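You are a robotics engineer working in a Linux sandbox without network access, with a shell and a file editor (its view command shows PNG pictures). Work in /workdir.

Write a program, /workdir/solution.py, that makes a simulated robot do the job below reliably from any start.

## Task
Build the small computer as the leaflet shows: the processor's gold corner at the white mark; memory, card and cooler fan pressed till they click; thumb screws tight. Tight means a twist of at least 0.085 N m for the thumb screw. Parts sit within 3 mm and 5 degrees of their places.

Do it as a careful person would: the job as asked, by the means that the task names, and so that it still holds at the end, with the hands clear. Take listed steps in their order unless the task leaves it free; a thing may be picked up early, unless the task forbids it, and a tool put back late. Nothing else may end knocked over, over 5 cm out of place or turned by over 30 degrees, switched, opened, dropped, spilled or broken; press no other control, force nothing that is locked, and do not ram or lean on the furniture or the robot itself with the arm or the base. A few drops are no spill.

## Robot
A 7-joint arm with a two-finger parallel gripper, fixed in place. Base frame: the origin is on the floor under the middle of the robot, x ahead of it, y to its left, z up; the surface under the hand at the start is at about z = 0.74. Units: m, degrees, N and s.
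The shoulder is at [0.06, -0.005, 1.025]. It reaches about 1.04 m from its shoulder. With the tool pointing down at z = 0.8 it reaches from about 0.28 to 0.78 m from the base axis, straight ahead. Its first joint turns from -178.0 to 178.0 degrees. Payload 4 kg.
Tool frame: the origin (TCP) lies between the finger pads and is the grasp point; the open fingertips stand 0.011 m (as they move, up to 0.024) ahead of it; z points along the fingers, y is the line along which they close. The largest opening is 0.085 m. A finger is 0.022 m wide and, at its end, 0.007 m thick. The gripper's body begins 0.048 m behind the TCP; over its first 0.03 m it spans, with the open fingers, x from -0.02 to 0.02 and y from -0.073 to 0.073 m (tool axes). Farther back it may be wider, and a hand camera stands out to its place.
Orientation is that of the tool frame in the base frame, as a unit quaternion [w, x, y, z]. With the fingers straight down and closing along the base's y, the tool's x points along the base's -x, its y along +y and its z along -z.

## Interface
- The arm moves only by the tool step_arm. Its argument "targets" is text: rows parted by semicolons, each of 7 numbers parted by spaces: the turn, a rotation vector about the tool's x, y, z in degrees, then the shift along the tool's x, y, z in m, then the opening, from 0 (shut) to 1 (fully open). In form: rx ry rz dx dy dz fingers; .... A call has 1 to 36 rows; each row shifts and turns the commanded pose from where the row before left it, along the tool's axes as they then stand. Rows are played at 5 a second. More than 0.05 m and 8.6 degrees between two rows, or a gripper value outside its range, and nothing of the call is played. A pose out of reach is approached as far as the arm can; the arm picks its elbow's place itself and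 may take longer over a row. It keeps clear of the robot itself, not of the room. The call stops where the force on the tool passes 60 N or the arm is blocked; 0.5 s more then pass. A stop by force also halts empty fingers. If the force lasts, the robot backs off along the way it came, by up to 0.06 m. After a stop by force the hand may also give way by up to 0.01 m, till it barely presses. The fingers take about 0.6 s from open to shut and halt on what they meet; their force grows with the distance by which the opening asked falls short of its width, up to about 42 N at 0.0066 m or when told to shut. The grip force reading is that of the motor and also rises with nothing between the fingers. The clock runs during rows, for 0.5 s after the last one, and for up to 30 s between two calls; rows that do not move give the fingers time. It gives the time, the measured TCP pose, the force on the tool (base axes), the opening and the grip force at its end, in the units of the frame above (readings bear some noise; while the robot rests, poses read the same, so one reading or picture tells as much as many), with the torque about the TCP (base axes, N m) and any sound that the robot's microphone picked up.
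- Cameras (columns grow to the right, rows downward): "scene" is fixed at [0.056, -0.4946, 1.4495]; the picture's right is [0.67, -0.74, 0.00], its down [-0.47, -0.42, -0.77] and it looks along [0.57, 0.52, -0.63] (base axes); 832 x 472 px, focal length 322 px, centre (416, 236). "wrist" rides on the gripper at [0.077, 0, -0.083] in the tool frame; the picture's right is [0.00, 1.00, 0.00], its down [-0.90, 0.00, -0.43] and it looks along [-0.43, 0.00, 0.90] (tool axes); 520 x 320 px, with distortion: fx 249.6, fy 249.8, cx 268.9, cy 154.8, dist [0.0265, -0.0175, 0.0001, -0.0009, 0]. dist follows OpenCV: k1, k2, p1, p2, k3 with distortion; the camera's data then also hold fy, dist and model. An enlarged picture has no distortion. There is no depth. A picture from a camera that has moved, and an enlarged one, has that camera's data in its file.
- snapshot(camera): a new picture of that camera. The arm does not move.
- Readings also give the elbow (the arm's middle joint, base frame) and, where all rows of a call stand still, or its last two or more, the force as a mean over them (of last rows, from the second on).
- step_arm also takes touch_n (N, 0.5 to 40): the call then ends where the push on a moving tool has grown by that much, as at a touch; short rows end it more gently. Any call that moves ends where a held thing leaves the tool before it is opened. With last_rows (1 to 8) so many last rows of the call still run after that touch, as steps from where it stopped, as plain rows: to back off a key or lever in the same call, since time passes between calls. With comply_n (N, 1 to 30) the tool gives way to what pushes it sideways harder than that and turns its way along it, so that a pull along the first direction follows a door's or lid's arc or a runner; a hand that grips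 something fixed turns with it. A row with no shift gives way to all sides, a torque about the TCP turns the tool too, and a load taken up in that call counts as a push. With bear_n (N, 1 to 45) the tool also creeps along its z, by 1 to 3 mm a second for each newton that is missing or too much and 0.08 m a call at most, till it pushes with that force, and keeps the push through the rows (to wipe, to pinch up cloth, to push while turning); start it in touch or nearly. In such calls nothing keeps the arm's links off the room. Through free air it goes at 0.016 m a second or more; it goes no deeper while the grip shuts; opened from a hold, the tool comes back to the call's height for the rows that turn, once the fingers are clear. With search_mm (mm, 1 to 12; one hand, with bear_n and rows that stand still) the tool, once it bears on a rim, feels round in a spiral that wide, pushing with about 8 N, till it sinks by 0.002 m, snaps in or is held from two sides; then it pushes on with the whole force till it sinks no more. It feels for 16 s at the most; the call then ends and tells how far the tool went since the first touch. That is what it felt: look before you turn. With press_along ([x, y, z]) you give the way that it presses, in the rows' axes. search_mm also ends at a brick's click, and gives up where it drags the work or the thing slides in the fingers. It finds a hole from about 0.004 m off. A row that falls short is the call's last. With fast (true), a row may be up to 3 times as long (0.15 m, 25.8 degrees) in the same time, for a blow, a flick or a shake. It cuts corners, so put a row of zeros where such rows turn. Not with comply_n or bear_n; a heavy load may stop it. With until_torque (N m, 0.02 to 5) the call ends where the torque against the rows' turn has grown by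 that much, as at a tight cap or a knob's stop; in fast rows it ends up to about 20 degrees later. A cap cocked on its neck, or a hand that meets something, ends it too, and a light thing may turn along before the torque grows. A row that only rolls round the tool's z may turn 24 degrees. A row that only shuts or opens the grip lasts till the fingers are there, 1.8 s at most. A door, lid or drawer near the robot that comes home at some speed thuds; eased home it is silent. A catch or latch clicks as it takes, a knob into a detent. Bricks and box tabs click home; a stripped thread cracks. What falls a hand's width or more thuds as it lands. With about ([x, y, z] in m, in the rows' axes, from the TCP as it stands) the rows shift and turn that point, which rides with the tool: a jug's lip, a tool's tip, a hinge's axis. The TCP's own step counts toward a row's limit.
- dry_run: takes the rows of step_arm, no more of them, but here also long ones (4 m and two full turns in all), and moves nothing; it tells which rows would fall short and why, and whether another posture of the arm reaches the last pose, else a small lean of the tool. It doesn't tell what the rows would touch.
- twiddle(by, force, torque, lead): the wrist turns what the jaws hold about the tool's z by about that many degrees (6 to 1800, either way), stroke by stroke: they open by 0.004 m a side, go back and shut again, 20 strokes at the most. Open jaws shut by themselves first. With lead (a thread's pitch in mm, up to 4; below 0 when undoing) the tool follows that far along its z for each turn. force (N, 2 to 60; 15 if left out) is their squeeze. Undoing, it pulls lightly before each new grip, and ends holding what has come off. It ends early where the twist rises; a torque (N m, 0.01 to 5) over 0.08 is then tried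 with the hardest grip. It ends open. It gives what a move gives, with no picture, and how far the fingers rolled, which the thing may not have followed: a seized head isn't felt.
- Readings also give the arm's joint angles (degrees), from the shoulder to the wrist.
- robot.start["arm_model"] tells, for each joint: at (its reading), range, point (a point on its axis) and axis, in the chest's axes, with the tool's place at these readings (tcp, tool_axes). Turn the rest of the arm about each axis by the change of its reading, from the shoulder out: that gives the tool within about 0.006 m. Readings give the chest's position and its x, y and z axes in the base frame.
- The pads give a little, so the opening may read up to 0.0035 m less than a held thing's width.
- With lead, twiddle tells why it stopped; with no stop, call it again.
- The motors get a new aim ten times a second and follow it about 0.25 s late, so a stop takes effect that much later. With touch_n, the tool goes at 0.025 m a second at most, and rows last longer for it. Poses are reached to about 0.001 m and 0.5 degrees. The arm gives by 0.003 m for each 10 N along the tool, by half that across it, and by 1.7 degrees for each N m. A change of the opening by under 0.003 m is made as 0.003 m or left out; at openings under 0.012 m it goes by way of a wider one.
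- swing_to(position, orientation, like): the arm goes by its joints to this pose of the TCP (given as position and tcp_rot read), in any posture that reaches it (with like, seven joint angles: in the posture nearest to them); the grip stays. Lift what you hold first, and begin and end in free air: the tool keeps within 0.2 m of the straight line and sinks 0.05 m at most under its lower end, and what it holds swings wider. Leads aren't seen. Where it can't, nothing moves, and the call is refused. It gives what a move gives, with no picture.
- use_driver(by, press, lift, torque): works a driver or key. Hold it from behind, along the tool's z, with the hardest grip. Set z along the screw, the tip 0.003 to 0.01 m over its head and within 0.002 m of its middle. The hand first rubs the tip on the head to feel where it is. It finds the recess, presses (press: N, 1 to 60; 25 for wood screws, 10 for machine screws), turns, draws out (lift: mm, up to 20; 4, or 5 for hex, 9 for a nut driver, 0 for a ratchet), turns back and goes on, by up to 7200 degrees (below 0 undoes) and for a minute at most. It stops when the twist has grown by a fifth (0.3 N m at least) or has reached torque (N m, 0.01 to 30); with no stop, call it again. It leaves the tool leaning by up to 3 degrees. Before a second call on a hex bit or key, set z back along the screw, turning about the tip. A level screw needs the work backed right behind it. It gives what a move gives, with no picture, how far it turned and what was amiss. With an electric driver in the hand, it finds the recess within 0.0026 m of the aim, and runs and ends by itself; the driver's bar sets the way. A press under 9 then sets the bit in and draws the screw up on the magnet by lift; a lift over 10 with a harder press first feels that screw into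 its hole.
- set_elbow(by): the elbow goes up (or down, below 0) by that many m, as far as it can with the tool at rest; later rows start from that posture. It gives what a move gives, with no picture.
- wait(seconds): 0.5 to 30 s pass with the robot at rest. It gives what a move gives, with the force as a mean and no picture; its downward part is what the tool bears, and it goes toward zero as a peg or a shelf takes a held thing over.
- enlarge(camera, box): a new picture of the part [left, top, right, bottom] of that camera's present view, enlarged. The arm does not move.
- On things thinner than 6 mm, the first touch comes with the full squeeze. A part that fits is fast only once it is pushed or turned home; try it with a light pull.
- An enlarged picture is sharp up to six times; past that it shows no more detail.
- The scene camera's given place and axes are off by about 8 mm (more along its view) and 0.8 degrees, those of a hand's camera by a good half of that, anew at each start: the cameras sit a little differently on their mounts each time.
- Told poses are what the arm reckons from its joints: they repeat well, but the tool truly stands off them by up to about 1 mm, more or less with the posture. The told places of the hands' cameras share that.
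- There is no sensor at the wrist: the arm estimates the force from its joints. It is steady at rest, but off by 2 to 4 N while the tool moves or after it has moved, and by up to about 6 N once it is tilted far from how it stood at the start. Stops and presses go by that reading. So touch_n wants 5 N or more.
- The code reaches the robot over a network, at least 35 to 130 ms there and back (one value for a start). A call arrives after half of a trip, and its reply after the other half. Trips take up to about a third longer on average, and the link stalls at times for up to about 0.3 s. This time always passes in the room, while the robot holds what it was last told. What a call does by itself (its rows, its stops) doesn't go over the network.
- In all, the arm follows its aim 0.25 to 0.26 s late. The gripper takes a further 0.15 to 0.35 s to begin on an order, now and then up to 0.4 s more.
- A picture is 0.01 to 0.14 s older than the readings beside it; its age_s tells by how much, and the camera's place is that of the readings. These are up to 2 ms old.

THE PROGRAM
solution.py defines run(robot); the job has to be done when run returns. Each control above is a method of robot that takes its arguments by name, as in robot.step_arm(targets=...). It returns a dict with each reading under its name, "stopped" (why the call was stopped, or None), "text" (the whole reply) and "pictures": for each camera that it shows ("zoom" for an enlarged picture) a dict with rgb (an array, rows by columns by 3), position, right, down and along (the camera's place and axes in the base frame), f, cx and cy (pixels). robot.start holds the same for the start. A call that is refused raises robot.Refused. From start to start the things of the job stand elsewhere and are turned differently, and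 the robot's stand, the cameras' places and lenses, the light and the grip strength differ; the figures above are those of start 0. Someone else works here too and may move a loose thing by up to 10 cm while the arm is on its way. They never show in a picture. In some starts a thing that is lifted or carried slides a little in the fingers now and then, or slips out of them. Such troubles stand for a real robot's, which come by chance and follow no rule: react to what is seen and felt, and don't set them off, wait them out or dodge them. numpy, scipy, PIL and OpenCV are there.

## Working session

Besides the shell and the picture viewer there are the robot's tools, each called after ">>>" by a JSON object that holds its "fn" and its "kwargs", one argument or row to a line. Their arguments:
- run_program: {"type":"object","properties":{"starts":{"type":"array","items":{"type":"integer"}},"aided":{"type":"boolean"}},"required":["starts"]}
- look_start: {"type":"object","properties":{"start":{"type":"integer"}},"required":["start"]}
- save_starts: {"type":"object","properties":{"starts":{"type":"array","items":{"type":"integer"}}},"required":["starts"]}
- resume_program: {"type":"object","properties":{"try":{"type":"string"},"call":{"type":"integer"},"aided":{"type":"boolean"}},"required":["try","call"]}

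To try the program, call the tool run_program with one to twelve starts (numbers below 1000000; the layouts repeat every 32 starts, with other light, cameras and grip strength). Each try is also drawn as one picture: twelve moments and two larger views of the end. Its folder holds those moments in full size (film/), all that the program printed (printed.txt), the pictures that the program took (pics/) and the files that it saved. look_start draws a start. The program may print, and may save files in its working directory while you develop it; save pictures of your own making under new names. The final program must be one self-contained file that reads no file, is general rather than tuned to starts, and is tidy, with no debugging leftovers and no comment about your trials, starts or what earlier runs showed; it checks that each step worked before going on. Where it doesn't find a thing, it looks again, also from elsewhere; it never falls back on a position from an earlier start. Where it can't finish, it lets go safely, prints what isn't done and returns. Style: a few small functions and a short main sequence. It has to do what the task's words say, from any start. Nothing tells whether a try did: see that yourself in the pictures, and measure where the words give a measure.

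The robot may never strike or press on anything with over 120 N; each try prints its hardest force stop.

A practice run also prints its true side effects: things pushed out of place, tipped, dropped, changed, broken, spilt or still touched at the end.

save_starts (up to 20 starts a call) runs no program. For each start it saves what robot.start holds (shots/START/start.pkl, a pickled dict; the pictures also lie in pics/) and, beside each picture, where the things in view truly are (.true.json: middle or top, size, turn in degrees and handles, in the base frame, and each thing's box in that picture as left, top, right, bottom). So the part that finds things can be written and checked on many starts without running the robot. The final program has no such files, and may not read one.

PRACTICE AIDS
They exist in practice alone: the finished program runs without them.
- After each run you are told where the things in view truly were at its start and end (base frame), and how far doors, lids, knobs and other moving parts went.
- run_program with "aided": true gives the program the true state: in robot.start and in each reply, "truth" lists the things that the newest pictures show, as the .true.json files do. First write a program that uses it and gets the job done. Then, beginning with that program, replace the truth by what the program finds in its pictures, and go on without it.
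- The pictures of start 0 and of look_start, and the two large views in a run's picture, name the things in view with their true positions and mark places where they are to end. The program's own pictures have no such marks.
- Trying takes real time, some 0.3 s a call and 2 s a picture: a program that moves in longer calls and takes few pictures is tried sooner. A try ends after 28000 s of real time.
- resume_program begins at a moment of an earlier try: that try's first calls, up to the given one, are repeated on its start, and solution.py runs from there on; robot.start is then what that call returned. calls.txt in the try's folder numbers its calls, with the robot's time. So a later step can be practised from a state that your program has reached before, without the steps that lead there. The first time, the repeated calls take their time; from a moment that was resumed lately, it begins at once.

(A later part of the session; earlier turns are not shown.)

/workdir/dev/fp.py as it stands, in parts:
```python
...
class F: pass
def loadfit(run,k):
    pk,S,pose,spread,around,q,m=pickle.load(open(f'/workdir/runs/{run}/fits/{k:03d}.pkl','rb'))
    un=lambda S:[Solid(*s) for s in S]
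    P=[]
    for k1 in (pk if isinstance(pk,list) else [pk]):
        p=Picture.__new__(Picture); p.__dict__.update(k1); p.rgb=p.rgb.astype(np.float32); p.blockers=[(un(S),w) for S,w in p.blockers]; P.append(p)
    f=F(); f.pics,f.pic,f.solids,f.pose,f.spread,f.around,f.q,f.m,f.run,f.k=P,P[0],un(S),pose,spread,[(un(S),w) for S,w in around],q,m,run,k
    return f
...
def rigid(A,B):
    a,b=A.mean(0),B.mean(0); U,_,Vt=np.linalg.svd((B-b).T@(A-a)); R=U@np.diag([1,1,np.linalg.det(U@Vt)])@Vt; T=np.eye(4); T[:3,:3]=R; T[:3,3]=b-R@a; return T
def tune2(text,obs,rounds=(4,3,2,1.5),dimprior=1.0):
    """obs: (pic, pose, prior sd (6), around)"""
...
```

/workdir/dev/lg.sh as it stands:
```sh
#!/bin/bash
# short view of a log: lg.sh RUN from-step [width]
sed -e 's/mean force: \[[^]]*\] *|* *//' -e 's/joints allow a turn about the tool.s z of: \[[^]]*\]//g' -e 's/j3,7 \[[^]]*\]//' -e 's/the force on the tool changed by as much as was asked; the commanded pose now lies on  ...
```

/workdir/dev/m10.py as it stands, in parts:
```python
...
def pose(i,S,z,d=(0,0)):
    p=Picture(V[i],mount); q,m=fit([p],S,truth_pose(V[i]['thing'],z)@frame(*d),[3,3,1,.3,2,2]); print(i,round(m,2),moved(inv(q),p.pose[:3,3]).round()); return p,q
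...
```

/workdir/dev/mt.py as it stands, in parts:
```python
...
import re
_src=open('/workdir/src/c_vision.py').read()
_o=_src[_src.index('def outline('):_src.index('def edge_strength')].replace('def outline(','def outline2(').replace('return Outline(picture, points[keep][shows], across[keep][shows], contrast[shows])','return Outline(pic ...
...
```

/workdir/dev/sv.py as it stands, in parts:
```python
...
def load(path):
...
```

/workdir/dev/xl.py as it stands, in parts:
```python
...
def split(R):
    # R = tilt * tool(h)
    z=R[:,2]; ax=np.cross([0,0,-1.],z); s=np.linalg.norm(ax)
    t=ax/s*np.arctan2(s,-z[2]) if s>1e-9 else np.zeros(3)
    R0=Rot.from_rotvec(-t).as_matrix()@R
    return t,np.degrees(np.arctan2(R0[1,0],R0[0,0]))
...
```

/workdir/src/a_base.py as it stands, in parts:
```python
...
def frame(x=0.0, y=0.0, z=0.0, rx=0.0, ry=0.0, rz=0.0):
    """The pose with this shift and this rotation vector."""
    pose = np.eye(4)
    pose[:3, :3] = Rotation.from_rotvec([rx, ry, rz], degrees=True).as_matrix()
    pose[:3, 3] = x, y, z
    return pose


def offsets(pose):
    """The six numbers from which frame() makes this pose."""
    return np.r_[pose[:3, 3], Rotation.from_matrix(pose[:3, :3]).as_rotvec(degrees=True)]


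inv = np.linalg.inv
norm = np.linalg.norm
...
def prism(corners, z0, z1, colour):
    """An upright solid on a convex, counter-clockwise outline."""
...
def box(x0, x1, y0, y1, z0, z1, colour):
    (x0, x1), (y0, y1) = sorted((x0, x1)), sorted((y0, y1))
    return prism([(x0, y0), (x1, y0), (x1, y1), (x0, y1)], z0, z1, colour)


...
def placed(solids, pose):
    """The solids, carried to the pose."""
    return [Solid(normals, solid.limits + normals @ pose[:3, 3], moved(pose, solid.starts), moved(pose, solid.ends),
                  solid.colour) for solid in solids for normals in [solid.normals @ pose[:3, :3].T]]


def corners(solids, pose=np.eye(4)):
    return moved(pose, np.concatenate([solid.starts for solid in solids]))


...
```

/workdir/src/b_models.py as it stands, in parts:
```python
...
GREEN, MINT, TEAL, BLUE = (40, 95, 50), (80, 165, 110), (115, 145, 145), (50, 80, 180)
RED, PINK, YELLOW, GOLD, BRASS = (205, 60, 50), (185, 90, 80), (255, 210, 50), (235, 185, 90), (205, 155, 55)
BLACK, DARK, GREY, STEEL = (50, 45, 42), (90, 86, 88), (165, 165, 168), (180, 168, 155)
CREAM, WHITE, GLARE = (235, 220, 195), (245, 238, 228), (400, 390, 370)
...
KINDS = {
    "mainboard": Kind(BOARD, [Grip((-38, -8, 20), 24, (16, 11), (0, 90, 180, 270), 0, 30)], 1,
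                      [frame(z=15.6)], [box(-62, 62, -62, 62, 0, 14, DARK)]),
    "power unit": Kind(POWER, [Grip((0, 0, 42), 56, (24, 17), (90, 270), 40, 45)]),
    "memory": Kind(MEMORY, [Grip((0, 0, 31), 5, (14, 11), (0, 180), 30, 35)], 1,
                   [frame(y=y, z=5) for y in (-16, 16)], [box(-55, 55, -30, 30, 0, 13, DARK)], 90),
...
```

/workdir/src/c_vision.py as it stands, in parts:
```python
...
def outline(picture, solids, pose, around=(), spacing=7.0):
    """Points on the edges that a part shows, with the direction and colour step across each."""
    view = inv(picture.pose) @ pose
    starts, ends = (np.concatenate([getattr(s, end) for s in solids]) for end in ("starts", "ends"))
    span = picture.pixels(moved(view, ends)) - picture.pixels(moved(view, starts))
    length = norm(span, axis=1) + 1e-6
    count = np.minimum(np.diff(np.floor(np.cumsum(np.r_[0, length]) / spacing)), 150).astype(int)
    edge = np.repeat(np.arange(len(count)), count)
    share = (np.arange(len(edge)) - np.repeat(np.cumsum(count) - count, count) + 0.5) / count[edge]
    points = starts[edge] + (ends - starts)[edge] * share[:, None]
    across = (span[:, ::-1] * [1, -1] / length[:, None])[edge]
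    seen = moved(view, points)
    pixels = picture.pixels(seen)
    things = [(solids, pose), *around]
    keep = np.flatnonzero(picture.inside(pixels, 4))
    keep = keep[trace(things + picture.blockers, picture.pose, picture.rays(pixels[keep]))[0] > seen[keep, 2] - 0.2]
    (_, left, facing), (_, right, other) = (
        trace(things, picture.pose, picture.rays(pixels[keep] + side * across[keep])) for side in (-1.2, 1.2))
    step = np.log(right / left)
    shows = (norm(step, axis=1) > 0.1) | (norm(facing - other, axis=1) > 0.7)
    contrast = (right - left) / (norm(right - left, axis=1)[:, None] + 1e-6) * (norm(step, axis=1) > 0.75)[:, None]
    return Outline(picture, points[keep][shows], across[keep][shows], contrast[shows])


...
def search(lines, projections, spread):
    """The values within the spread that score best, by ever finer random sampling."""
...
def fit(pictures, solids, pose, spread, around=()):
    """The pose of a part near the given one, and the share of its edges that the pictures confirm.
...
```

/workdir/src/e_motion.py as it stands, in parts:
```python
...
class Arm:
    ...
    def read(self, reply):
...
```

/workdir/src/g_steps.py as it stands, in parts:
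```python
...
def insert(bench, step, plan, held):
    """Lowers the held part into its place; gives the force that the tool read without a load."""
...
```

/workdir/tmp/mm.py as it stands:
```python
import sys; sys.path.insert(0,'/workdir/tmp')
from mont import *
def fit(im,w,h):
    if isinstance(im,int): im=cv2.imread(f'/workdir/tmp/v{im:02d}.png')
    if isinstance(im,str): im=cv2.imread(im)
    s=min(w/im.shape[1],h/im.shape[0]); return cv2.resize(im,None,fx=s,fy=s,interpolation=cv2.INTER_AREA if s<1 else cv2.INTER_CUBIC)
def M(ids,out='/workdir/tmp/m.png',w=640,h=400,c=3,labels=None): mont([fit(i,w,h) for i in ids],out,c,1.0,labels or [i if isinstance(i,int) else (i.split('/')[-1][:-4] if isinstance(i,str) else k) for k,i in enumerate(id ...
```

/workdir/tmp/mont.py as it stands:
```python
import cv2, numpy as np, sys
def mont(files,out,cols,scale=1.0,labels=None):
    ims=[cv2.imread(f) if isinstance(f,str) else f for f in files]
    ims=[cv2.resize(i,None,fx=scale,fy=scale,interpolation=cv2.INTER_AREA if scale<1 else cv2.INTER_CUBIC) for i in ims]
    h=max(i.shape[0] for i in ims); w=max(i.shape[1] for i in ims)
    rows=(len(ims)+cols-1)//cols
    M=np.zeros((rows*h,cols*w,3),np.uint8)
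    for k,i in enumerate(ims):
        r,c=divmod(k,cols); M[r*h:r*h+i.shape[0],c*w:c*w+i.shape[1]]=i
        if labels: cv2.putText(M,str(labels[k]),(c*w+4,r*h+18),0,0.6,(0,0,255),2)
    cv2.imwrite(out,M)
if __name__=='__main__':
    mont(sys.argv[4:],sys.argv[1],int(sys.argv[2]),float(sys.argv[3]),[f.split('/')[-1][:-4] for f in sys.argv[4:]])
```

```bash
cd /workdir; dev/lg.sh 024_start12 13 130 | grep -v -e 'shift<press' | head -60
```

```text
== step 13 drive after call 544
 fit#139 inspect d [ 0.09 0.29 0 0. 0 -0.06] m 0.73
 fit#140 inspect d [ 0.35 -0.31 0 0 0. -0.13] m 0.32
 colour_errors [0.09 0.87]
 plan [0 0. 77. 0 0 0 90.] (9.5, 14.5, 0)
 fit#141 approach d [ 0.12 -0.3 -0.41 0. 0 0.12] m 0.75
felt [ 0.19 -0.04 0.19 -0.07 -0.15 -0.29]
 c557 1422s grip<pick 3 [703.3 147.6 821.7] F [1.2, 0.6, -0.2] w 9.6 g 35.7 
 fit#142 measure_held d [ 0.13 0.01 0. 0. 0 0. ] m 0.52
 fit#143 measure_held d [-0.46 -0.04 2.01 0 -1.42 0 ] m 0.68
 fit#144 measure_case d [-0.44 -0.21 -0.45 0. 0 0.02] m 0.69
 fit#145 measure_case d [-0.15 0.3 0 0 0. 0.19] m 0.83
 c568 1440s shift<insert<place 36 {'touch_n': 7} [487.9 441.9 876.7] F [0.0, 0.2, -0.1] w 9.6 g 35.9 STOP stopped in row 9: TOUCH 
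depth [ 0.02 -0.91 38.88 -0.29 -0.03 -0.24]
 p [-0.55 0.14 38.98] [-3.62 -0.83 4.4 ]
 p [-0.77 0.02 38.57] [-4.68 -0.86 7.87]
 p [-0.99 0.11 38.17] [-6.33 -1.01 10.83]
 p [-1.07 0.11 37.97] [-7.41 -0.12 12.57]
then [-0.13 -1.12 38.48 -0.19 -0.07 -0.39]
 c574 1450s shift<insert<place 9 [487.4 442.1 899.9] F [1.4, 0.9, -0.9] w 9.6 g 35.9 
 fit#146 measure_held d [ 0.12 0.05 0 0 0 0 ] m 0.69
 fit#147 measure_held d [ 0.15 0.05 -0.07 0 -0.04 0 ] m 0.7
 fit#148 measure_case d [-0.02 -0.09 -0.04 0. 0 -0.02] m 0.71
 fit#149 measure_case d [-0.12 -0.04 0 0 0 0.01] m 0.83
 c583 1461s shift<insert<place 36 {'touch_n': 7} [487.7 442. 876.5] F [0.2, 1.0, -1.3] w 9.6 g 36.3 STOP stopped in row 10: TOUCH 
depth [-0.01 -0.72 38.68 -0.29 -0.03 -0.24]
 p [-0.64 0.02 38.88] [-4.13 -0.65 3.74]
 p [-0.65 0.04 38.48] [-3.81 -0.52 6.07]
 p [-0.79 0.14 38.18] [-6.37 -0.56 10.48]
 p [-0.86 0.17 37.88] [-7.64 -0.6 13.23]
then [-0.17 -1.15 38.28 -0.14 0.03 -0.28]
 c589 1471s shift<insert<place 9 [487. 441.9 900.7] F [0.3, 0.5, -1.6] w 9.6 g 35.5 
 fit#150 measure_held d [-0.08 -0.04 0 0. 0. 0 ] m 0.66
 fit#151 measure_held d [-0.25 0.02 1.02 0 1.67 0 ] m 0.67
 fit#152 measure_case d [ 0.25 -0.04 0.1 0. 0 -0.01] m 0.71
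 fit#153 measure_case d [-0.07 0.02 0 0 0. -0.01] m 0.81
 c596 1480s shift<insert<place 36 {'touch_n': 7} [489.3 443.7 876.6] F [-0.2, 0.2, 0.7] w 9.6 g 36.0 STOP stopped in row 10: TOUCH
depth [-0.31 2.76 38.77 0.58 -0.02 -0.11]
 p [ 0.56 0.3 39.17] [0.04 0.42 4.47]
 p [ 0.5 0.26 38.78] [-0.74 0.51 7.78]
 p [0 0.5 38.08] [-1.91 0.62 10.12]
 p [-1.07 0.3 36.68] [-3.06 0.54 11.41]
 p [-1.56 0.44 35.68] [-3.78 0.46 11.48]
 p [-1.63 0.37 34.58] [-5.64 1.01 12.98]
then [-0.01 -4.74 34.28 -0.4 0.01 -0.11]
 c604 1492s shift<insert<place 33 {'touch_n': 7} [486. 440.1 872.7] F [0.4, 0.9, 1.0] w 9.6 g 35.8 STOP stopped in row 5: TOUCH 
depth [-0.37 -2.35 34.87 0.41 0.17 -0.11]
 p [-1.99 0.21 34.77] [-1.13 0.28 4.15]
 p [-0.29 0.42 34.48] [-3.46 -0.06 8.79]
 p [ 0.06 0.38 34.28] [-3.8 0.33 11.35]
 p [-0.23 0.26 33.79] [-2.37 0.67 11.27]
 p [-1.21 0.05 32.58] [-3.48 0.64 12.25]
then [-0.39 -3.11 33.07 0.58 -0.02 -0.22]
 c611 1503s shift<insert<place 32 {'touch_n': 7} [485. 439.5 870.9] F [1.0, 1.2, 2.0] w 9.6 g 35.7 STOP stopped in row 5: TOUCH 
depth [-0.59 -3.34 33.07 0.52 0.13 -0.11]
 p [-1.35 0.13 32.97] [-2.94 0.85 6.82]
 p [-1.28 0.15 32.68] [-4.55 0.27 10.38]
 p [-1. 0.24 32.58] [-4.87 0.34 11.76]
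 p [-1.28 0.25 32.28] [-6.1 1.17 13.2 ]
then [-0.25 -1.5 32.57 0.63 0.08 -0.11]
```

```bash
cd /workdir; cat > dev/heldstat.py <<'E'
import re,sys,numpy as np
from collections import defaultdict
D=defaultdict(list)
for run in sys.argv[1:]:
    cur=None;first=[]
    for l in open(f'/workdir/runs/{run}/log.txt'):
        m=re.match(r'== step (\d+) (.*) after',l)
        if m: cur=m.group(2);first=[]
        m=re.match(r' *fit#(\d+) measure_held d \[(.*)\] m ([\d.]+)',l)
        if m and len(first)<2:
            first.append((np.array(m.group(2).split(),float),float(m.group(3)),m.group(1)))
            if len(first)==2: D[cur].append('%s#%s(%.1f %d|%.1f %.1f %.1f %d)'%(run.split('start')[1],first[0][2],first[0][0][0],100*first[0][1],*first[1][0][[0,2,4]],100*first[1][1]))
for k,v in D.items(): print(k,*v)
E
python dev/heldstat.py 024_start{0,3,4,6,8,9,10,11,12,13}; grep -h '^mount' runs/024_start{0,3,4,6,8,9,10,11,12,13}/log.txt | cut -c1-100
```

```text
mainboard 0#40(-0.4 62|-0.5 0.0 0.1 61) 3#40(-0.5 56|-0.3 -0.4 -0.0 62) 4#40(-0.1 69|-0.2 0.1 0.2 70) 6#42(0.1 49|-0.1 0.8 -0.1 57) 8#40(0.0 67|0.1 -0.2 0.1 70) 9#40(0.0 38|0.5 -1.6 0.7 69) 10#40(-0.1 63|-0.2 0.2 -0.1 64) 11#41(-0.3 33|1.3 1.0 -3.9 62) 12#41(0.1 62|0.2 -0.4 0.1 70) 13#41(0.1 63|0.1 0.1 0.1 63)
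thumb screw 0#47(-0.3 42|-0.7 0.4 0.2 42) 0#54(-0.4 53|-0.4 -0.1 0.2 54) 0#113(-0.3 36|-0.7 0.6 -0.2 39) 3#47(-0.1 61|-0.7 0.7 0.3 57) 3#54(-0.2 51|-0.2 0.0 0.1 50) 3#125(-0.0 56|-0.7 0.9 0.3 57) 4#49(1.1 42|-0.3 2.2 0.0 66) 4#56(-0.4 43|-0.6 0.3 0.2 44) 4#137(-0.5 56|-0.3 -0.3 0.2 61) 6#49(-0.5 38|-1.1 1.1 -0.4 42) 6#56(-0.7 42|-0.9 0.5 -0.1 44) 8#47(-0.1 43|-0.5 0.5 0.1 43) 8#54(0.3 44|-0.4 0.9 0.1 42) 8#125(0.1 45|-0.2 0.3 0.3 46) 9#47(0.6 54|0.0 0.6 0.3 54) 9#54(0.4 44|0.7 -0.4 0.3 45) 9#125(0.0 54|0.3 -0.5 0.3 62) 10#47(-0.2 49|-0.5 0.3 0.1 50) 10#54(-0.5 34|-0.5 0.2 -0.3 33) 11#48(-0.0 50|-0.4 0.4 0.2 51) 11#55(-0.3 56|-0.4 0.0 0.0 56) 12#48(-0.1 54|-0.6 0.6 0.3 56) 12#55(-0.3 42|-0.6 0.5 0.0 41) 12#126(-0.2 41|-0.9 1.1 0.2 45)
processor 0#64(-0.2 56|0.2 -1.0 0.7 61) 3#64(-0.5 48|-0.3 -0.6 0.5 50) 6#66(-1.1 53|-0.7 -0.6 -0.1 55) 8#64(0.3 59|0.2 -0.0 0.2 59) 9#64(0.1 55|0.7 -1.1 0.8 61) 10#64(0.3 56|0.1 0.4 -0.0 56) 11#65(-0.6 46|0.9 -3.3 2.3 61) 12#65(-0.1 51|0.2 -0.4 -0.0 55) 13#57(0.3 57|0.5 -0.7 0.6 59)
card 0#74(1.3 46|2.2 -1.9 -1.1 49) 3#86(-0.2 48|0.1 -1.7 0.5 65) 6#88(-0.6 51|1.0 -1.8 -1.6 48) 8#86(0.5 65|1.4 -1.5 -1.6 60) 9#86(0.6 67|0.8 -0.6 0.1 69) 10#103(-0.2 76|-0.0 -0.6 0.1 79) 12#87(-0.1 65|0.0 -0.7 -0.0 67) 13#79(0.1 52|1.9 -1.7 -2.0 49)
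memory 0#82(-0.1 75|-0.4 1.4 0.5 80) 0#90(-0.4 56|-0.9 2.4 0.9 70) 3#94(-0.1 69|-0.1 0.5 -0.1 74) 3#102(1.1 69|1.1 0.2 -0.1 71) 4#106(0.1 72|0.1 -0.1 0.1 72) 4#114(0.0 65|0.1 -0.3 -0.1 69) 6#96(-0.8 51|-0.8 0.4 -0.2 53) 6#104(-0.8 50|-0.8 -0.0 -0.1 54) 8#94(0.3 74|0.2 0.5 -0.1 78) 8#102(-0.2 53|-0.7 0.9 1.0 65) 9#94(0.2 79|0.2 -0.1 0.1 79) 9#102(1.4 75|1.4 0.2 -0.0 78) 10#111(-0.2 50|-0.1 2.2 -2.5 66) 12#95(0.2 54|-0.1 3.0 -0.0 80) 12#103(0.3 51|0.3 -0.1 0.1 52) 13#87(-0.2 72|-0.1 -1.0 0.1 74) 13#95(0.0 68|0.1 -0.9 0.1 69)
power unit 0#98(-0.3 68|-0.3 -0.4 -0.1 78) 3#110(-0.7 65|-0.5 -0.3 0.0 70) 4#122(-0.7 21|-1.6 5.0 1.0 80) 6#112(-0.3 50|0.1 -1.2 0.0 70) 8#110(-0.8 71|-0.7 -0.4 0.2 79) 9#110(0.2 74|0.2 0.0 0.1 76) 12#111(-0.3 56|-0.0 -0.9 0.2 80) 13#103(0.2 72|0.4 -0.4 0.3 77)
cage 0#106(1.0 28|0.1 3.2 0.4 84) 3#118(-0.1 69|-0.2 0.3 0.1 79) 4#130(-0.0 78|-0.1 0.3 0.6 95) 8#118(0.6 54|0.6 0.3 0.5 74) 9#118(-0.2 67|-0.3 0.1 0.1 71) 12#119(0.8 35|-0.2 5.1 0.2 89) 13#111(0.2 57|-0.1 1.0 0.1 82)
case fan 0#121(-0.0 62|0.1 -0.2 -0.1 73) 3#133(1.5 28|-0.3 2.6 0.1 70) 4#145(0.3 40|-0.2 -1.1 0.9 61) 6#126(-1.0 65|-1.1 0.1 0.1 65) 8#133(-0.1 67|-0.1 -0.1 0.1 73) 9#133(1.9 48|-0.7 3.3 0.9 69) 12#134(-0.3 85|-0.4 0.1 0.2 90)
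drive 0#129(-0.6 53|-0.3 6.0 -0.2 74) 0#139(0.1 55|0.2 -0.1 -0.1 56) 3#141(0.1 65|-0.5 3.1 -0.5 77) 4#153(0.1 71|0.2 -0.1 -0.5 74) 4#163(1.6 70|0.1 3.0 -2.5 79) 8#141(0.1 54|-0.4 0.3 1.7 73) 8#151(0.3 61|-1.1 3.0 1.3 84) 9#141(0.4 60|-1.0 1.4 -0.7 77) 9#151(0.6 55|1.2 -3.7 3.1 62) 12#142(0.1 52|-0.5 2.0 -1.4 68) 13#128(0.2 56|-0.5 1.9 -1.4 74) 13#138(0.3 56|0.3 0.3 0.0 64)
heatsink 3#71(0.2 26|0.1 7.6 0.6 68) 4#88(0.4 75|0.3 0.1 0.2 77) 6#73(1.1 71|1.1 0.4 -0.5 77) 8#71(0.2 67|0.1 0.2 0.1 68) 9#71(-0.1 68|-0.3 0.2 0.6 75) 10#77(0.1 76|-0.0 0.1 0.1 78) 12#72(0.1 65|0.2 -0.4 0.1 70) 13#64(0.3 72|0.2 0.2 0.1 74)
cooler fan 3#78(-0.8 56|-1.3 0.9 -0.6 69) 4#95(-0.4 70|-0.3 0.2 -0.4 76) 6#80(-1.2 65|-1.2 0.3 -0.6 70) 8#78(-0.7 52|-0.7 0.8 2.7 46) 9#78(-0.0 56|0.2 -0.4 0.1 61) 10#95(-0.4 71|-0.5 0.4 -0.5 81) 12#79(0.6 41|-0.5 2.7 -0.0 79) 13#71(-0.1 66|0.0 0.2 -0.8 72)
mount [ 6.42 -1.4  -2.24  0.5  -0.04 -0.19] case [519.54  58.07 748.03   0.     0.   -89.93] leaflet
mount [  2.02   3.28 -10.27   0.2   -0.04  -0.04] case [431.96 373.26 747.08   0.     0.   -44.92] l
mount [-0.08  2.36  6.55  0.04  0.34  0.18] case [502.73 372.16 748.23   0.     0.   -45.11] leaflet
mount [ -0.42   3.9  -13.78   0.3   -0.17   0.25] case [504.63 300.75 747.56   0.     0.   -45.2 ] l
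mount [-4.72 -1.65  1.06  0.05  0.38  0.05] case [502.99 371.92 747.37   0.     0.   -45.05] leaflet
mount [ 3.44 -4.08 -0.01  0.3   0.27  0.18] case [431.97 442.42 748.3    0.     0.   -45.08] leaflet
mount [ 1.1   5.49 -3.66 -0.1   0.13 -0.17] case [433.   513.38 748.39   0.     0.   -45.08] leaflet
mount [-1.13  0.34 -4.46 -0.2  -0.18 -0.22] case [618.18 158.22 747.88   0.     0.   -89.81] leaflet
mount [-0.73  6.   -2.34  0.34  0.31  0.12] case [432.47 442.83 747.39   0.     0.   -45.03] leaflet
mount [ 1.07  0.47 -5.9  -0.31  0.21  0.1 ] case [518.29 -42.61 747.41  -0.    -0.   -90.04] leaflet
```

```bash
cd /workdir; python - <<'E'
import sys; sys.path.insert(0,'tmp')
from mm import *
M(['runs/024_start11/fits/065.jpg','runs/024_start11/fits/066.jpg','runs/024_start12/fits/142.jpg','runs/024_start12/fits/143.jpg'],w=1560,h=320,c=1)
E
```

```text
(no output)
```

View /workdir/tmp/m.png

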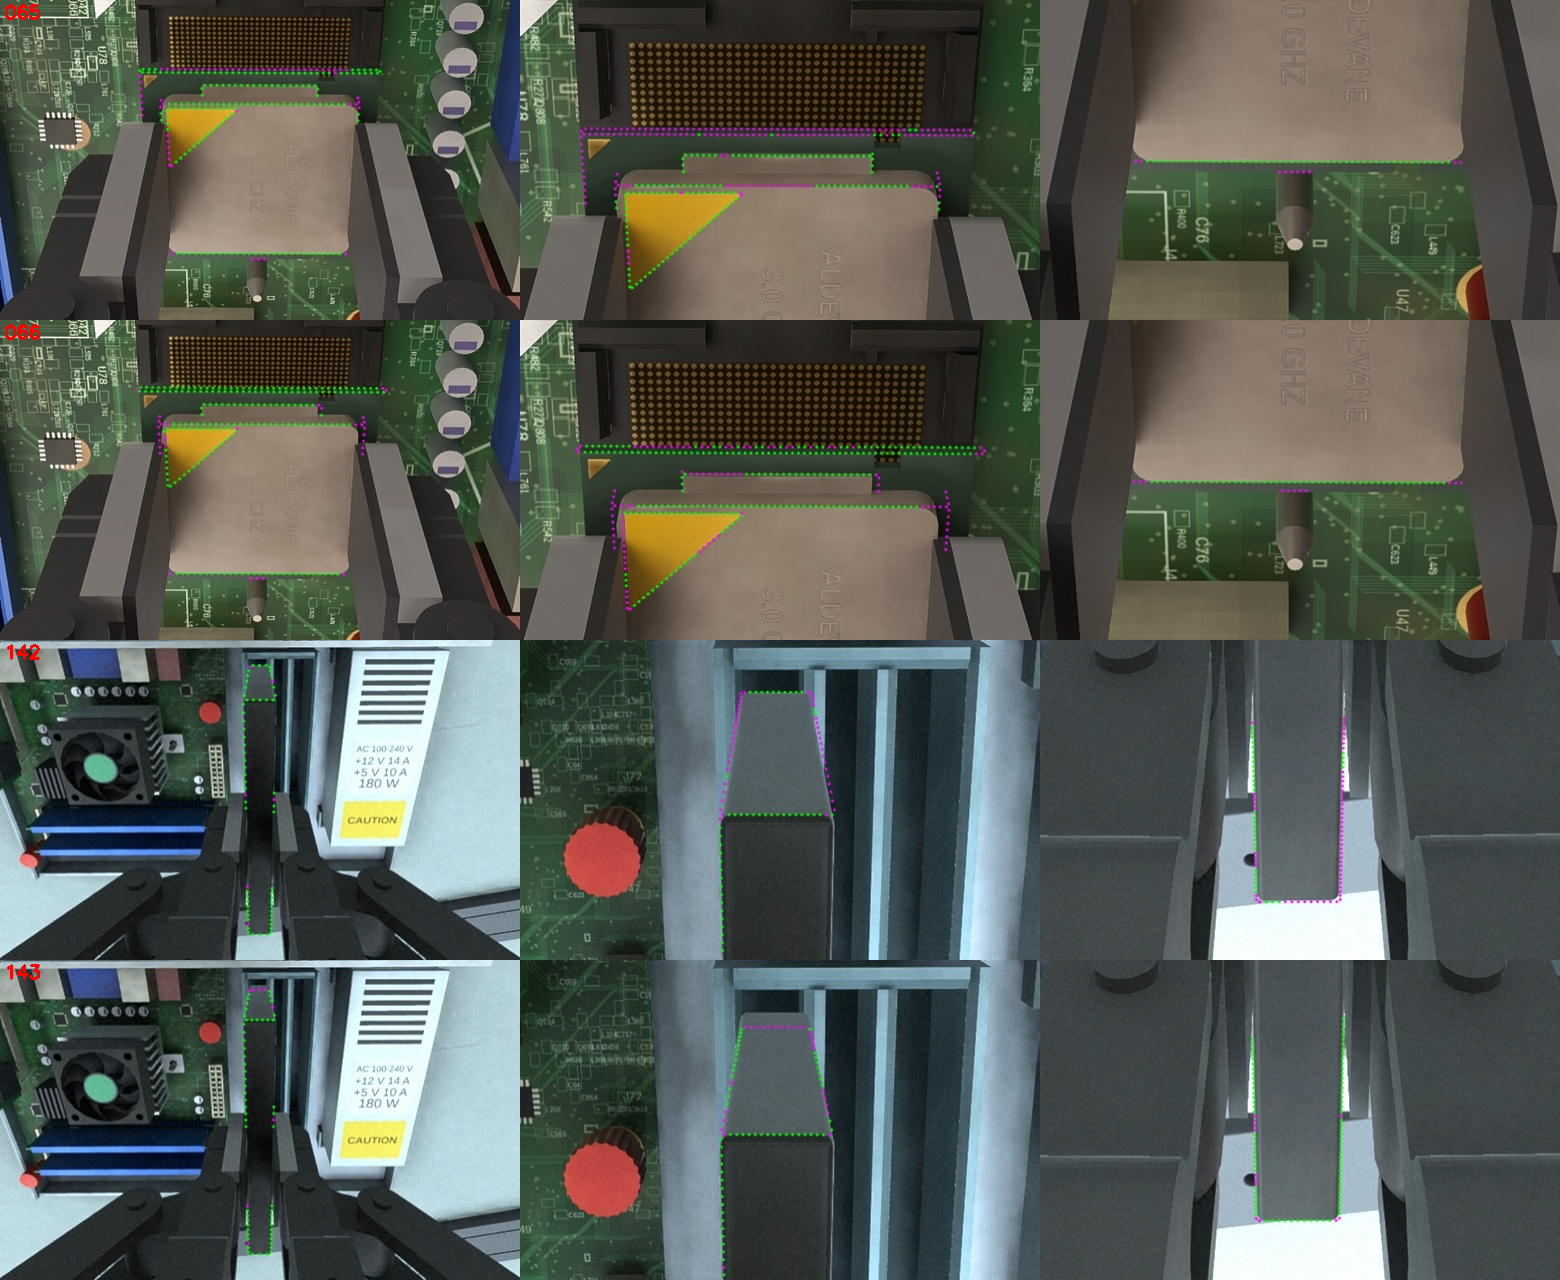

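```bash
cd /workdir; cat > dev/h1.py <<'E'
# in-hand data set: (run, fit number, kind, true slide, true tilt)
exec(open('/workdir/dev/fp.py').read())
NAMES={'mainboard':'small mainboard','power unit':'slim power unit','memory':'blue memory module','thumb screw':'thumb screw','cooler fan':'cooler fan','processor':'new processor','cage':'twin drive cage','drive':'small hard drive','card':'network card','heatsink':'small heatsink','case fan':'white case fan'}
def heldset(runs):
    out=[]
    for run in runs:
        T=pickle.load(open(f'/workdir/runs/{run}/truth.pkl','rb')); cur=None
        for l in open(f'/workdir/runs/{run}/log.txt'):
            m=re.match(r'== step (\d+) (.*) after',l)
            if m: cur=m.group(2); done=False; rel=[]
            m=re.match(r' *c(\d+) \S+ (\S+) .*?\[([-\d. ]+)\] F.* w ([\d.]+) g ([\d.]+)',l)
            if m and cur:
                if 'grip<pick' in m.group(2): rel=[]
                p=np.array(m.group(3).split(),float); c=[t for t in T.get(int(m.group(1)),[]) if t['name']==NAMES[cur]]
                if c: t=min(c,key=lambda t:np.linalg.norm(1000*np.array(t['centre'])-p)); rel.append((1000*t['centre'][2]-p[2],t['tilt']))
            m=re.match(r' *fit#(\d+) measure_held',l)
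            if m and not done and rel: done=True; out.append((run,int(m.group(1)),cur,rel[0][0]-rel[-1][0],rel[-1][1]))
    return out
E
cat > tmp/h2.py <<'E'
exec(open('/workdir/dev/h1.py').read())
src=open('/workdir/src/c_vision.py').read().replace("count = np.minimum(np.diff(np.floor(np.cumsum(np.r_[0, length]) / spacing)), 150)","count = np.minimum(np.diff(np.floor(np.cumsum(np.r_[0, norm(span*EM,axis=1)]) / spacing)), 150)")
exec(src); cv2.setNumThreads(1)
D=heldset(['024_start%d'%s for s in (0,3,4,6,8,9,10,11,12,13)]); R=[]
part=int(sys.argv[1])
for run,k,kind,dz,tilt in D[part::2]:
    f=loadfit(run,k); r={}
    down=f.pose[:3,:3].T@[0,0,-1.]; G=np.eye(4); G[:3,:3]=Rotation.align_vectors([down],[[0,0,1]])[0].as_matrix()
    S=placed(f.solids,inv(G)); P=f.pose@G
    for name,EM in (('e1',np.array([1,1])),('e4',np.array([1.5,.3]))):
        for h,(z0,sp) in dict(H0=(0,[1.2,.6,0,.3,0,.3]),H1=(3,[1.2,.6,5,.3,0,.3]),H2=(3,[3,.6,5,.3,5,.3])).items():
            q,m=fit(f.pics,S,P@frame(z=z0),sp,f.around); r[name+h]=np.r_[offsets(inv(P)@q),m]
    R.append((run,k,kind,dz,tilt,r))
pickle.dump(R,open(f'/workdir/tmp/h2_{part}.pkl','wb'))
E
(python tmp/h2.py 0 & python tmp/h2.py 1; wait) 2>&1 | tail -5
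cat > tmp/h3.py <<'E'
import pickle,numpy as np
R=sorted(sum([pickle.load(open(f'/workdir/tmp/h2_{p}.pkl','rb')) for p in (0,1)],[]),key=lambda r:r[2])
for e in ('e1','e4'):
  for h in ('H1','H2'):
    d=np.array([r[5][e+h][2]-r[3] for r in R]); ry=np.array([r[5][e+h][4] for r in R]); print(e,h,'z err rms %.2f, >1.5: %d of %d; ry>1: %d'%(np.sqrt((d**2).mean()),(abs(d)>1.5).sum(),len(d),(abs(ry)>1).sum()))
for run,k,kind,dz,tilt,r in R:
    a,b,c=(r['e4'+h] for h in ('H0','H1','H2'))
    if abs(b[2]-dz)>1.2 or dz>1.5 or c[6]>max(a[6],b[6])+.08 or tilt>1: print(run[9:],k,kind,'true %.1f t%d'%(dz,tilt),'| %.1f %d'%(a[0],100*a[6]),'| %.1f %.1f %d'%(b[0],b[2],100*b[6]),'| %.1f %.1f %.1f %d'%(c[0],c[2],c[4],100*c[6]))
E
python tmp/h3.py
```

```text
e1 H1 z err rms 0.94, >1.5: 12 of 118; ry>1: 0
e1 H2 z err rms 1.02, >1.5: 11 of 118; ry>1: 13
e4 H1 z err rms 0.76, >1.5: 8 of 118; ry>1: 0
e4 H2 z err rms 1.22, >1.5: 18 of 118; ry>1: 24
0 106 cage true 3.5 t0 | 1.0 43 | -0.1 3.7 86 | 0.1 3.4 0.3 91
8 118 cage true 0.3 t0 | 0.6 60 | -0.2 1.2 80 | 0.3 0.6 0.3 90
12 119 cage true 4.7 t0 | 0.8 42 | -0.3 5.3 81 | -0.3 5.1 0.2 89
13 79 card true 0.2 t0 | 0.1 49 | 1.7 -3.5 43 | 1.6 -3.6 0.2 48
9 133 case fan true 3.1 t1 | 1.8 52 | 1.5 0.7 46 | -0.2 3.4 0.9 70
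3 133 case fan true 2.1 t0 | 1.6 33 | -0.3 2.7 71 | -0.4 2.8 0.1 72
4 145 case fan true 0.4 t1 | 0.3 39 | 0.7 -1.3 48 | -0.2 -1.1 0.9 74
8 78 cooler fan true 0.5 t0 | -0.7 48 | -0.8 2.2 31 | -0.5 0.5 2.8 50
10 95 cooler fan true 1.1 t0 | -0.3 74 | -0.4 0.0 73 | -0.4 0.5 -0.6 85
12 79 cooler fan true 2.5 t0 | 0.7 45 | -0.5 2.7 83 | -0.6 2.9 -0.2 84
4 95 cooler fan true 0.0 t0 | -0.3 69 | -0.3 -0.1 68 | -0.4 0.3 -0.5 81
4 153 drive true -0.2 t1 | 0.1 63 | 1.7 -2.2 79 | 2.7 -0.2 -3.2 81
8 141 drive true -0.1 t1 | 0.1 58 | 0.2 1.2 84 | 0.6 1.8 -1.4 87
0 129 drive true 6.6 t1 | -1.0 46 | -0.3 5.9 70 | 0.3 6.0 -0.7 75
3 71 heatsink true 7.0 t0 | 0.3 22 | 0.3 7.7 69 | 0.3 7.7 0.0 69
9 40 mainboard true -0.4 t0 | -0.1 51 | 0.7 -1.7 59 | 0.5 -1.5 0.7 71
11 41 mainboard true 1.0 t3 | -0.8 39 | -0.5 -0.6 40 | 1.3 0.4 -3.7 75
10 111 memory true -0.6 t1 | -0.2 52 | -0.2 -0.8 62 | -0.1 -0.1 -0.6 71
12 95 memory true 3.7 t0 | 0.2 54 | -0.1 3.0 85 | -0.1 3.0 -0.0 83
13 87 memory true 0.7 t0 | -0.2 66 | -0.1 -0.8 75 | -0.1 -1.0 0.1 78
4 122 power unit true 5.0 t1 | -0.5 22 | -0.2 5.5 63 | -0.3 5.3 1.0 91
6 112 power unit true 0.5 t0 | -0.3 49 | 0.1 -1.3 75 | 0.1 -1.3 0.0 75
3 64 processor true 0.1 t0 | -0.5 47 | -0.2 -0.4 47 | 0.8 -3.5 2.8 62
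8 64 processor true 0.1 t0 | 0.3 60 | 0.2 0.1 59 | 1.1 -2.2 2.0 72
11 65 processor true -0.4 t0 | -0.6 49 | 0.0 -0.7 58 | 1.3 -4.3 3.1 67
12 65 processor true 0.0 t0 | -0.0 51 | 0.3 -0.5 59 | 1.0 -3.6 3.0 71
13 57 processor true -0.1 t0 | 0.3 59 | 0.4 -0.1 59 | 1.6 -3.7 3.2 70
9 64 processor true -0.1 t0 | 0.1 56 | 0.5 -0.4 62 | 1.3 -2.6 2.0 72
4 49 thumb screw true 1.7 t0 | 1.1 38 | -0.2 2.0 66 | -0.2 2.0 0.0 65
8 47 thumb screw true -0.6 t2 | -0.0 59 | -0.3 0.4 51 | -0.4 0.4 0.3 59
0 113 thumb screw true 0.2 t2 | -0.3 67 | -0.2 -0.2 68 | -0.5 0.1 0.3 69
6 49 thumb screw true 0.3 t2 | -0.5 67 | -0.7 0.4 68 | -0.8 0.5 0.1 67
8 54 thumb screw true -0.2 t2 | 0.3 58 | 0.1 0.3 60 | -0.2 0.6 0.2 51
10 54 thumb screw true -0.2 t2 | -0.5 52 | -0.3 -0.3 51 | -0.3 -0.3 0.0 51
```

```bash
cd /workdir; cat > tmp/h2.py <<'E'
exec(open('/workdir/dev/h1.py').read()); cv2.setNumThreads(1)
import copy
D=heldset(['024_start%d'%s for s in (0,3,4,6,8,9,10,11,12,13)]); R=[]
def coarse(p,f):
    q=copy.copy(p); s=min(1,f/p.focal); h,w=p.rgb.shape[:2]; W,H=round(w*s),round(h*s)
    q.rgb=cv2.resize(p.rgb,None,fx=s,fy=s,interpolation=cv2.INTER_AREA) if s<1 else p.rgb; q.focal=p.focal*s; q.centre=(p.centre+.5)*s-.5; return q
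part=int(sys.argv[1])
for run,k,kind,dz,tilt in D[part::2]:
    f=loadfit(run,k); r={}
    down=f.pose[:3,:3].T@[0,0,-1.]; G=np.eye(4); G[:3,:3]=Rotation.align_vectors([down],[[0,0,1]])[0].as_matrix()
    S=placed(f.solids,inv(G)); P=f.pose@G
    for name,pics in (('e1',[coarse(p,450) for p in f.pics]),('e4',[coarse(p,700) for p in f.pics])):
        for h,(z0,sp) in dict(H0=(0,[1.2,.6,0,.3,0,.3]),H1=(3,[1.2,.6,5,.3,0,.3]),H2=(3,[3,.6,5,.3,5,.3])).items():
            q,m=fit(pics,S,P@frame(z=z0),sp,f.around); r[name+h]=np.r_[offsets(inv(P)@q),m]
    R.append((run,k,kind,dz,tilt,r))
pickle.dump(R,open(f'/workdir/tmp/h2_{part}.pkl','wb'))
E
(python tmp/h2.py 0 & python tmp/h2.py 1; wait) 2>&1 | tail -5; sed -i "s/a,b,c=(r\['e4'+h\]/a,b,c=(r['e1'+h]/; s/or tilt>1:/or tilt>2:/" tmp/h3.py; python tmp/h3.py
```

```text
e1 H1 z err rms 0.90, >1.5: 11 of 118; ry>1: 0
e1 H2 z err rms 1.29, >1.5: 20 of 118; ry>1: 19
e4 H1 z err rms 0.84, >1.5: 9 of 118; ry>1: 0
e4 H2 z err rms 1.18, >1.5: 19 of 118; ry>1: 19
0 106 cage true 3.5 t0 | 1.0 40 | -0.0 3.6 88 | 0.1 3.4 0.2 90
12 119 cage true 4.7 t0 | 0.8 41 | -0.3 5.2 89 | -0.3 5.1 0.2 90
0 74 card true 0.2 t0 | 1.2 60 | 1.5 -1.1 59 | 1.9 -1.9 -0.6 61
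6 88 card true -0.2 t0 | -0.5 60 | 0.1 -1.8 61 | -0.6 -1.3 2.0 67
3 86 card true -0.6 t1 | -0.1 60 | 0.5 -2.2 63 | 0.4 -2.3 0.3 65
10 103 card true 0.3 t0 | -0.2 79 | 0.0 -1.0 81 | -0.2 -0.7 0.3 79
13 79 card true 0.2 t0 | 0.2 57 | 1.0 -1.6 57 | 1.1 -1.4 -0.4 60
9 133 case fan true 3.1 t1 | 1.8 54 | 0.9 1.9 57 | -0.1 3.3 0.9 74
3 133 case fan true 2.1 t0 | 1.5 42 | -0.2 2.6 77 | -0.3 2.6 0.0 78
4 145 case fan true 0.4 t1 | 0.3 59 | 0.3 -1.2 66 | -0.2 -1.2 0.9 79
12 79 cooler fan true 2.5 t0 | 0.7 51 | -0.5 2.7 82 | -0.5 2.7 0.0 82
3 141 drive true -0.3 t0 | 0.1 89 | 1.0 3.3 90 | 0.8 3.6 0.6 91
8 141 drive true -0.1 t1 | 0.1 72 | 0.1 1.3 88 | 0.5 1.7 -1.0 92
0 129 drive true 6.6 t1 | -1.1 64 | -1.2 10.7 81 | -0.2 7.2 -1.5 82
4 163 drive true 0.3 t1 | 1.5 75 | -0.3 1.6 89 | 0.9 3.2 -2.7 90
3 71 heatsink true 7.0 t0 | 0.3 30 | 0.2 7.8 77 | 0.2 7.8 0.0 77
9 40 mainboard true -0.4 t0 | -0.2 44 | 0.8 -2.0 60 | 0.5 -1.6 0.7 69
11 41 mainboard true 1.0 t3 | -0.8 37 | -0.8 2.6 41 | 1.3 0.4 -3.7 71
12 95 memory true 3.7 t0 | 0.2 73 | -0.1 3.0 89 | -0.0 2.7 0.2 89
13 87 memory true 0.7 t0 | -0.3 86 | -0.1 -0.8 89 | -0.1 -0.9 0.1 90
4 122 power unit true 5.0 t1 | -0.5 27 | -0.2 5.2 74 | -0.3 5.3 0.9 85
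6 112 power unit true 0.5 t0 | -0.3 60 | 0.1 -1.3 75 | 0.1 -1.3 -0.0 75
3 125 thumb screw true -0.4 t0 | 0.0 85 | -1.0 1.5 84 | -1.0 1.5 0.2 84
4 49 thumb screw true 1.7 t0 | 1.2 71 | -0.3 2.3 88 | -0.5 2.4 0.1 90
8 47 thumb screw true -0.6 t2 | -0.1 74 | -0.6 0.8 75 | -0.3 0.3 0.3 78
12 126 thumb screw true -0.8 t1 | -0.1 89 | -0.6 0.7 89 | -0.7 0.9 0.1 88
9 47 thumb screw true -0.6 t1 | 0.6 92 | 0.0 0.8 88 | 0.2 0.5 0.1 90
```

```bash
cd /workdir; cat > tmp/h4.py <<'E'
exec(open('/workdir/dev/h1.py').read())
D=heldset(['024_start%d'%s for s in (0,3,4,6,8,9,10,11,12,13)])
def obs(kind,n=9):
    o=[]
    for run,k,kd,dz,tilt in [d for d in D if d[2]==kind and abs(d[3])<1 and d[4]<2][:n]:
        f=loadfit(run,k); H=rigid(corners(KINDS[kind].solids),corners(f.solids))
        for p in f.pics[1:]: o.append((p,f.q@H,[.3,.3,.3,.1,.15,.1],f.around))
    return o
tune2("[box(-{a=4.7},{b=4.7},-{l=49.8},{l},{z0=0},{z1=70},BLACK)]",obs('drive',12))
tune2("[box(-{a=30},{a},-{l=7.5},{l},{z0=0},{z1=60},WHITE)]",obs('case fan'))
tune2("[box(-{s=18.8},{s},-{t=18.8},{t},0,{1.1},GREEN),box(-{e=16.8},{e},-{f=9.1},{f},0,{1.6},CREAM),box(-{a=14.9},{a},-{b=15.4},{b},0,{h=4.07},CREAM),prism([(-{u=14.1},-{v=14.5}),(-{2.9},-{v}),(-{u},-{3.25})],0,{h}+.02,YELLOW)]",obs('processor'))
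tune2("[box(-{a=.75},{a},-{l=44},{l},{8},{48},GREEN),box(-0.7,0.7,-{g=22},{g},0,8,GOLD),box(0,{13},{24},{44},{12},{27},STEEL),box(0,{5},-{38},-{16},{12},{29.8},BLACK),box(0,{2.9},{2},{16},{14},{23.8},BLACK)]",obs('card'))
tune2("[box(-{l=66.6},{l},-{t=.68},{t},{0},{30},GREEN),box(-{m=62.1},{m},-{u=2.5},{u},{9},{31},BLUE)]",obs('memory',12))
E
python tmp/h4.py 2>&1 | cut -c1-260
```

```text
[box(-4.58,4.68,-49.77,49.77,0.34?,70.00,BLACK)]
match [0.78 0.94 0.95 0.95 0.93 0.91 0.91 0.84 0.75 0.53 0.94 0.9  0.7  0.88 0.76 0.91 0.62 0.93 0.72 0.9  0.64 0.91]
mean [ 0.   -0.    0.   -0.01 -0.05  0.  ] sd [0.09 0.1  0.11 0.03 0.1  0.03]
[box(-29.98,29.98,-7.50,7.50,0.00?,60.00,WHITE)]
match [0.86 0.97 0.58 0.38 0.82 0.58 0.94 0.97 0.94 0.9 ]
mean [-0.01 -0.03  0.   -0.05  0.03  0.  ] sd [0.06 0.11 0.11 0.08 0.06 0.03]
[box(-18.93,18.93,-18.81,18.81,0,1.21,GREEN),box(-16.76,16.76,-9.06,9.06,0,1.83,CREAM),box(-14.81,14.81,-15.31,15.31,0,4.22,CREAM),prism([(-14.09,-14.43),(-3.03,-14.43),(-14.09,-3.33)],0,4.22+.02,YELLOW)]
match [0.79 0.8  0.69 0.86 0.68 0.82 0.81 0.73 0.82 0.83 0.68 0.85 0.74 0.8  0.75 0.88 0.78 0.84]
mean [ 0.01 -0.02 -0.01 -0.    0.   -0.01] sd [0.06 0.07 0.04 0.02 0.01 0.03]
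Traceback (most recent call last):
  File "/workdir/tmp/h4.py", line 12, in <module>
    tune2("[box(-{a=.75},{a},-{l=44},{l},{8},{48},GREEN),box(-0.7,0.7,-{g=22},{g},0,8,GOLD),box(0,{13},{24},{44},{12},{27},STEEL),box(0,{5},-{38},-{16},{12},{29.8},BLACK),box(0,{2.9},{2},{16},{14},{23.8},BLACK)]",obs('card'))
    ~~~~~^^^^^^^^^^^^^^^^^^^^^^^^^^^^^^^^^^^^^^^^^^^^^^^^^^^^^^^^^^^^^^^^^^^^^^^^^^^^^^^^^^^^^^^^^^^^^^^^^^^^^^^^^^^^^^^^^^^^^^^^^^^^^^^^^^^^^^^^^^^^^^^^^^^^^^^^^^^^^^^^^^^^^^^^^^^^^^^^^^^^^^^^^^^^^^^^^^^^^^^^^^^^^^^^^^^^^^^^
  File "<string>", line 48, in tune2
  File "<string>", line 98, in edge_gaps
  File "<string>", line 31, in sampled
cv2.error: OpenCV(4.12.0) /io/opencv/modules/imgproc/src/imgwarp.cpp:1703: error: (-215:Assertion failed) !_map1.empty() in function 'remap'
```

```bash
cd /workdir; python - <<'E'
import re,numpy as np
for s in (0,3,4,6,8,9,10,12,13):
    out=[];cur=[]
    for l in open(f'runs/024_start{s}/log.txt'):
        if l.startswith('== step') or l.startswith('END'):
            if cur: out.append('%d'%max(cur,key=abs))
            cur=[]
        m=re.search(r'j3,7 \[([-\d.]+),',l)
        if m: cur.append(float(m.group(1)))
    print(s,*out)
E
awk '/== step 6/{f=1} f' runs/024_start10/log.txt | grep -e travel -e elbow -e '==' | sed -e 's/ F \[.*j3,7/ j3,7/' -e 's/joints allow.*//' | cut -c1-150 | head -30; python - <<'E'
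import pickle
s=pickle.load(open('/workdir/shots/0/start.pkl','rb')); 
for j in s['arm_model']['joints'] if isinstance(s['arm_model'],dict) and 'joints' in s['arm_model'] else [s['arm_model']]: print(str(j)[:700])
E
```

```text
0 -50 -9 52 51 5 15 34 51 36 28 53 59 41 28 28
3 -49 -28 43 39 -33 -37 -30 -33 -16 38 49 45 49 9 -25 14
4 -49 -26 41 35 -17 -33 -29 -17 9 -14 -14 -11 43 -29 -9 -9
6 -27 -6 47 40 8 -29 -19 -27 25 35 11 13 33
8 -32 -12 41 35 -15 -40 -38 -34 -19 -12 -17 -32 43 31 14 14
9 -39 -18 38 33 -28 -32 -33 -27 -12 -13 -6 -12 43 10 -1 -1
10 -61 -41 -49 22 -33 -27 -21 -14 34 130
12 -40 -16 38 34 -29 -31 -29 -29 -13 -13 -11 -13 42 -40 -6
13 -69 -8 1 1 -16 -44 -55 -36 -26 -25 -32 -34 -43 -27 -36 -32
== step 6 card after call 297 cpu 50
  c298 803s go<move<travel 13  [ 280.6  464.6 1044.1] j3,7 [-10.9, -4.0]  mean force: [1.06, -1.1, 0.8] | 
  c300 808s go<move<travel 15  [377.  332.5 848.2] j3,7 [-0.7, -18.4]  mean force: [0.0, 0.11, 0.61] | 
  c313 829s go<move<travel 20  [366.9 642.  844.8] j3,7 [-2.1, -21.1]  mean force: [1.26, 1.22, 0.76] | 
KEYS ['stopped', 'text', 'time', 'position', 'tcp_rot', 'wrist_force', 'mean force', 'moment', 'gripper_width', 'grasp_force', 'joint angles', 'elbow'
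== step 7 memory after call 358 cpu 55
  c359 902s go<move<travel 27  [ 315.1  184.6 1046.3] j3,7 [8.8, -17.3]  mean force: [1.07, 0.99, 0.77] | 
  c361 910s go<move<travel 25  [460.  213.9 845.1] j3,7 [23.7, 93.0]  mean force: [-0.36, 0.79, 0.93] | 
  c374 931s go<move<travel 21  [368.5 537.  831.6] j3,7 [15.9, 83.0]  mean force: [-0.29, 1.34, -2.56] | 
KEYS ['stopped', 'text', 'time', 'position', 'tcp_rot', 'wrist_force', 'mean force', 'moment', 'gripper_width', 'grasp_force', 'joint angles', 'elbow'
== step 8 memory after call 414 cpu 60
  c415 995s go<move<travel 17  [ 317.7  184.2 1046.5] j3,7 [19.3, -30.8]  mean force: [0.46, 2.94, 1.51] | 
  c417 1017s go<move<travel 25  [492.  222.  844.9] j3,7 [126.7, 42.7]  mean force: [0.84, 0.12, -0.48] | 
  c430 1036s go<move<travel 21  [458.5 295.9 890.5] j3,7 [90.6, 25.3]  out of reach, approached as far as the arm can: row 7 (row 7: joint 1 at its en
    bench.travel(tool_for(step.entry + 20), arm.tool[2, 3] - corners(solids, arm.tool @ held)[:, 2].min(), rest=4)
  File "solution.py", line 752, in travel
    bench.travel(tool_for(step.entry + 20), arm.tool[2, 3] - corners(solids, arm.tool @ held)[:, 2].min(), rest=4)
  File "solution.py", line 752, in travel
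{'at': [-1.07, 13.13, 23.87, 88.72, -5.36, 79.19, -154.54], 'range': [[-175.0, 175.0], [-126.0, 126.0], [-175.0, 175.0], [2.0, 145.0], [-175.0, 175.0], [-117.0, 117.0], [-175.0, 175.0]], 'point': [[0.06, 0.0, -0.1284], [0.0599, -0.0054, 0.0], [0.1076, -0.0126, 0.2049], [0.158, -0.0077, 0.4092], [0.3456, -0.0898, 0.3698], [0.4397, -0.1342, 0.3501], [0.4401, -0.1342, 0.1827]], 'axis': [[0.0, 0.0, 1.0], [0.0187, 0.9998, 0.0], [-0.2272, 0.0042, -0.9739], [0.4111, 0.907, -0.0919], [-0.8877, 0.4212, 0.1859], [0.4287, 0.9035, -0.0001], [-0.0015, 0.0008, 1.0]], 'slides': [False, False, False, False, False, False, False], 'tcp': [0.4403, -0.1343, 0.0406], 'tool_axes': [[-1.0, -0.0013, -0.0015], [-0.0
```

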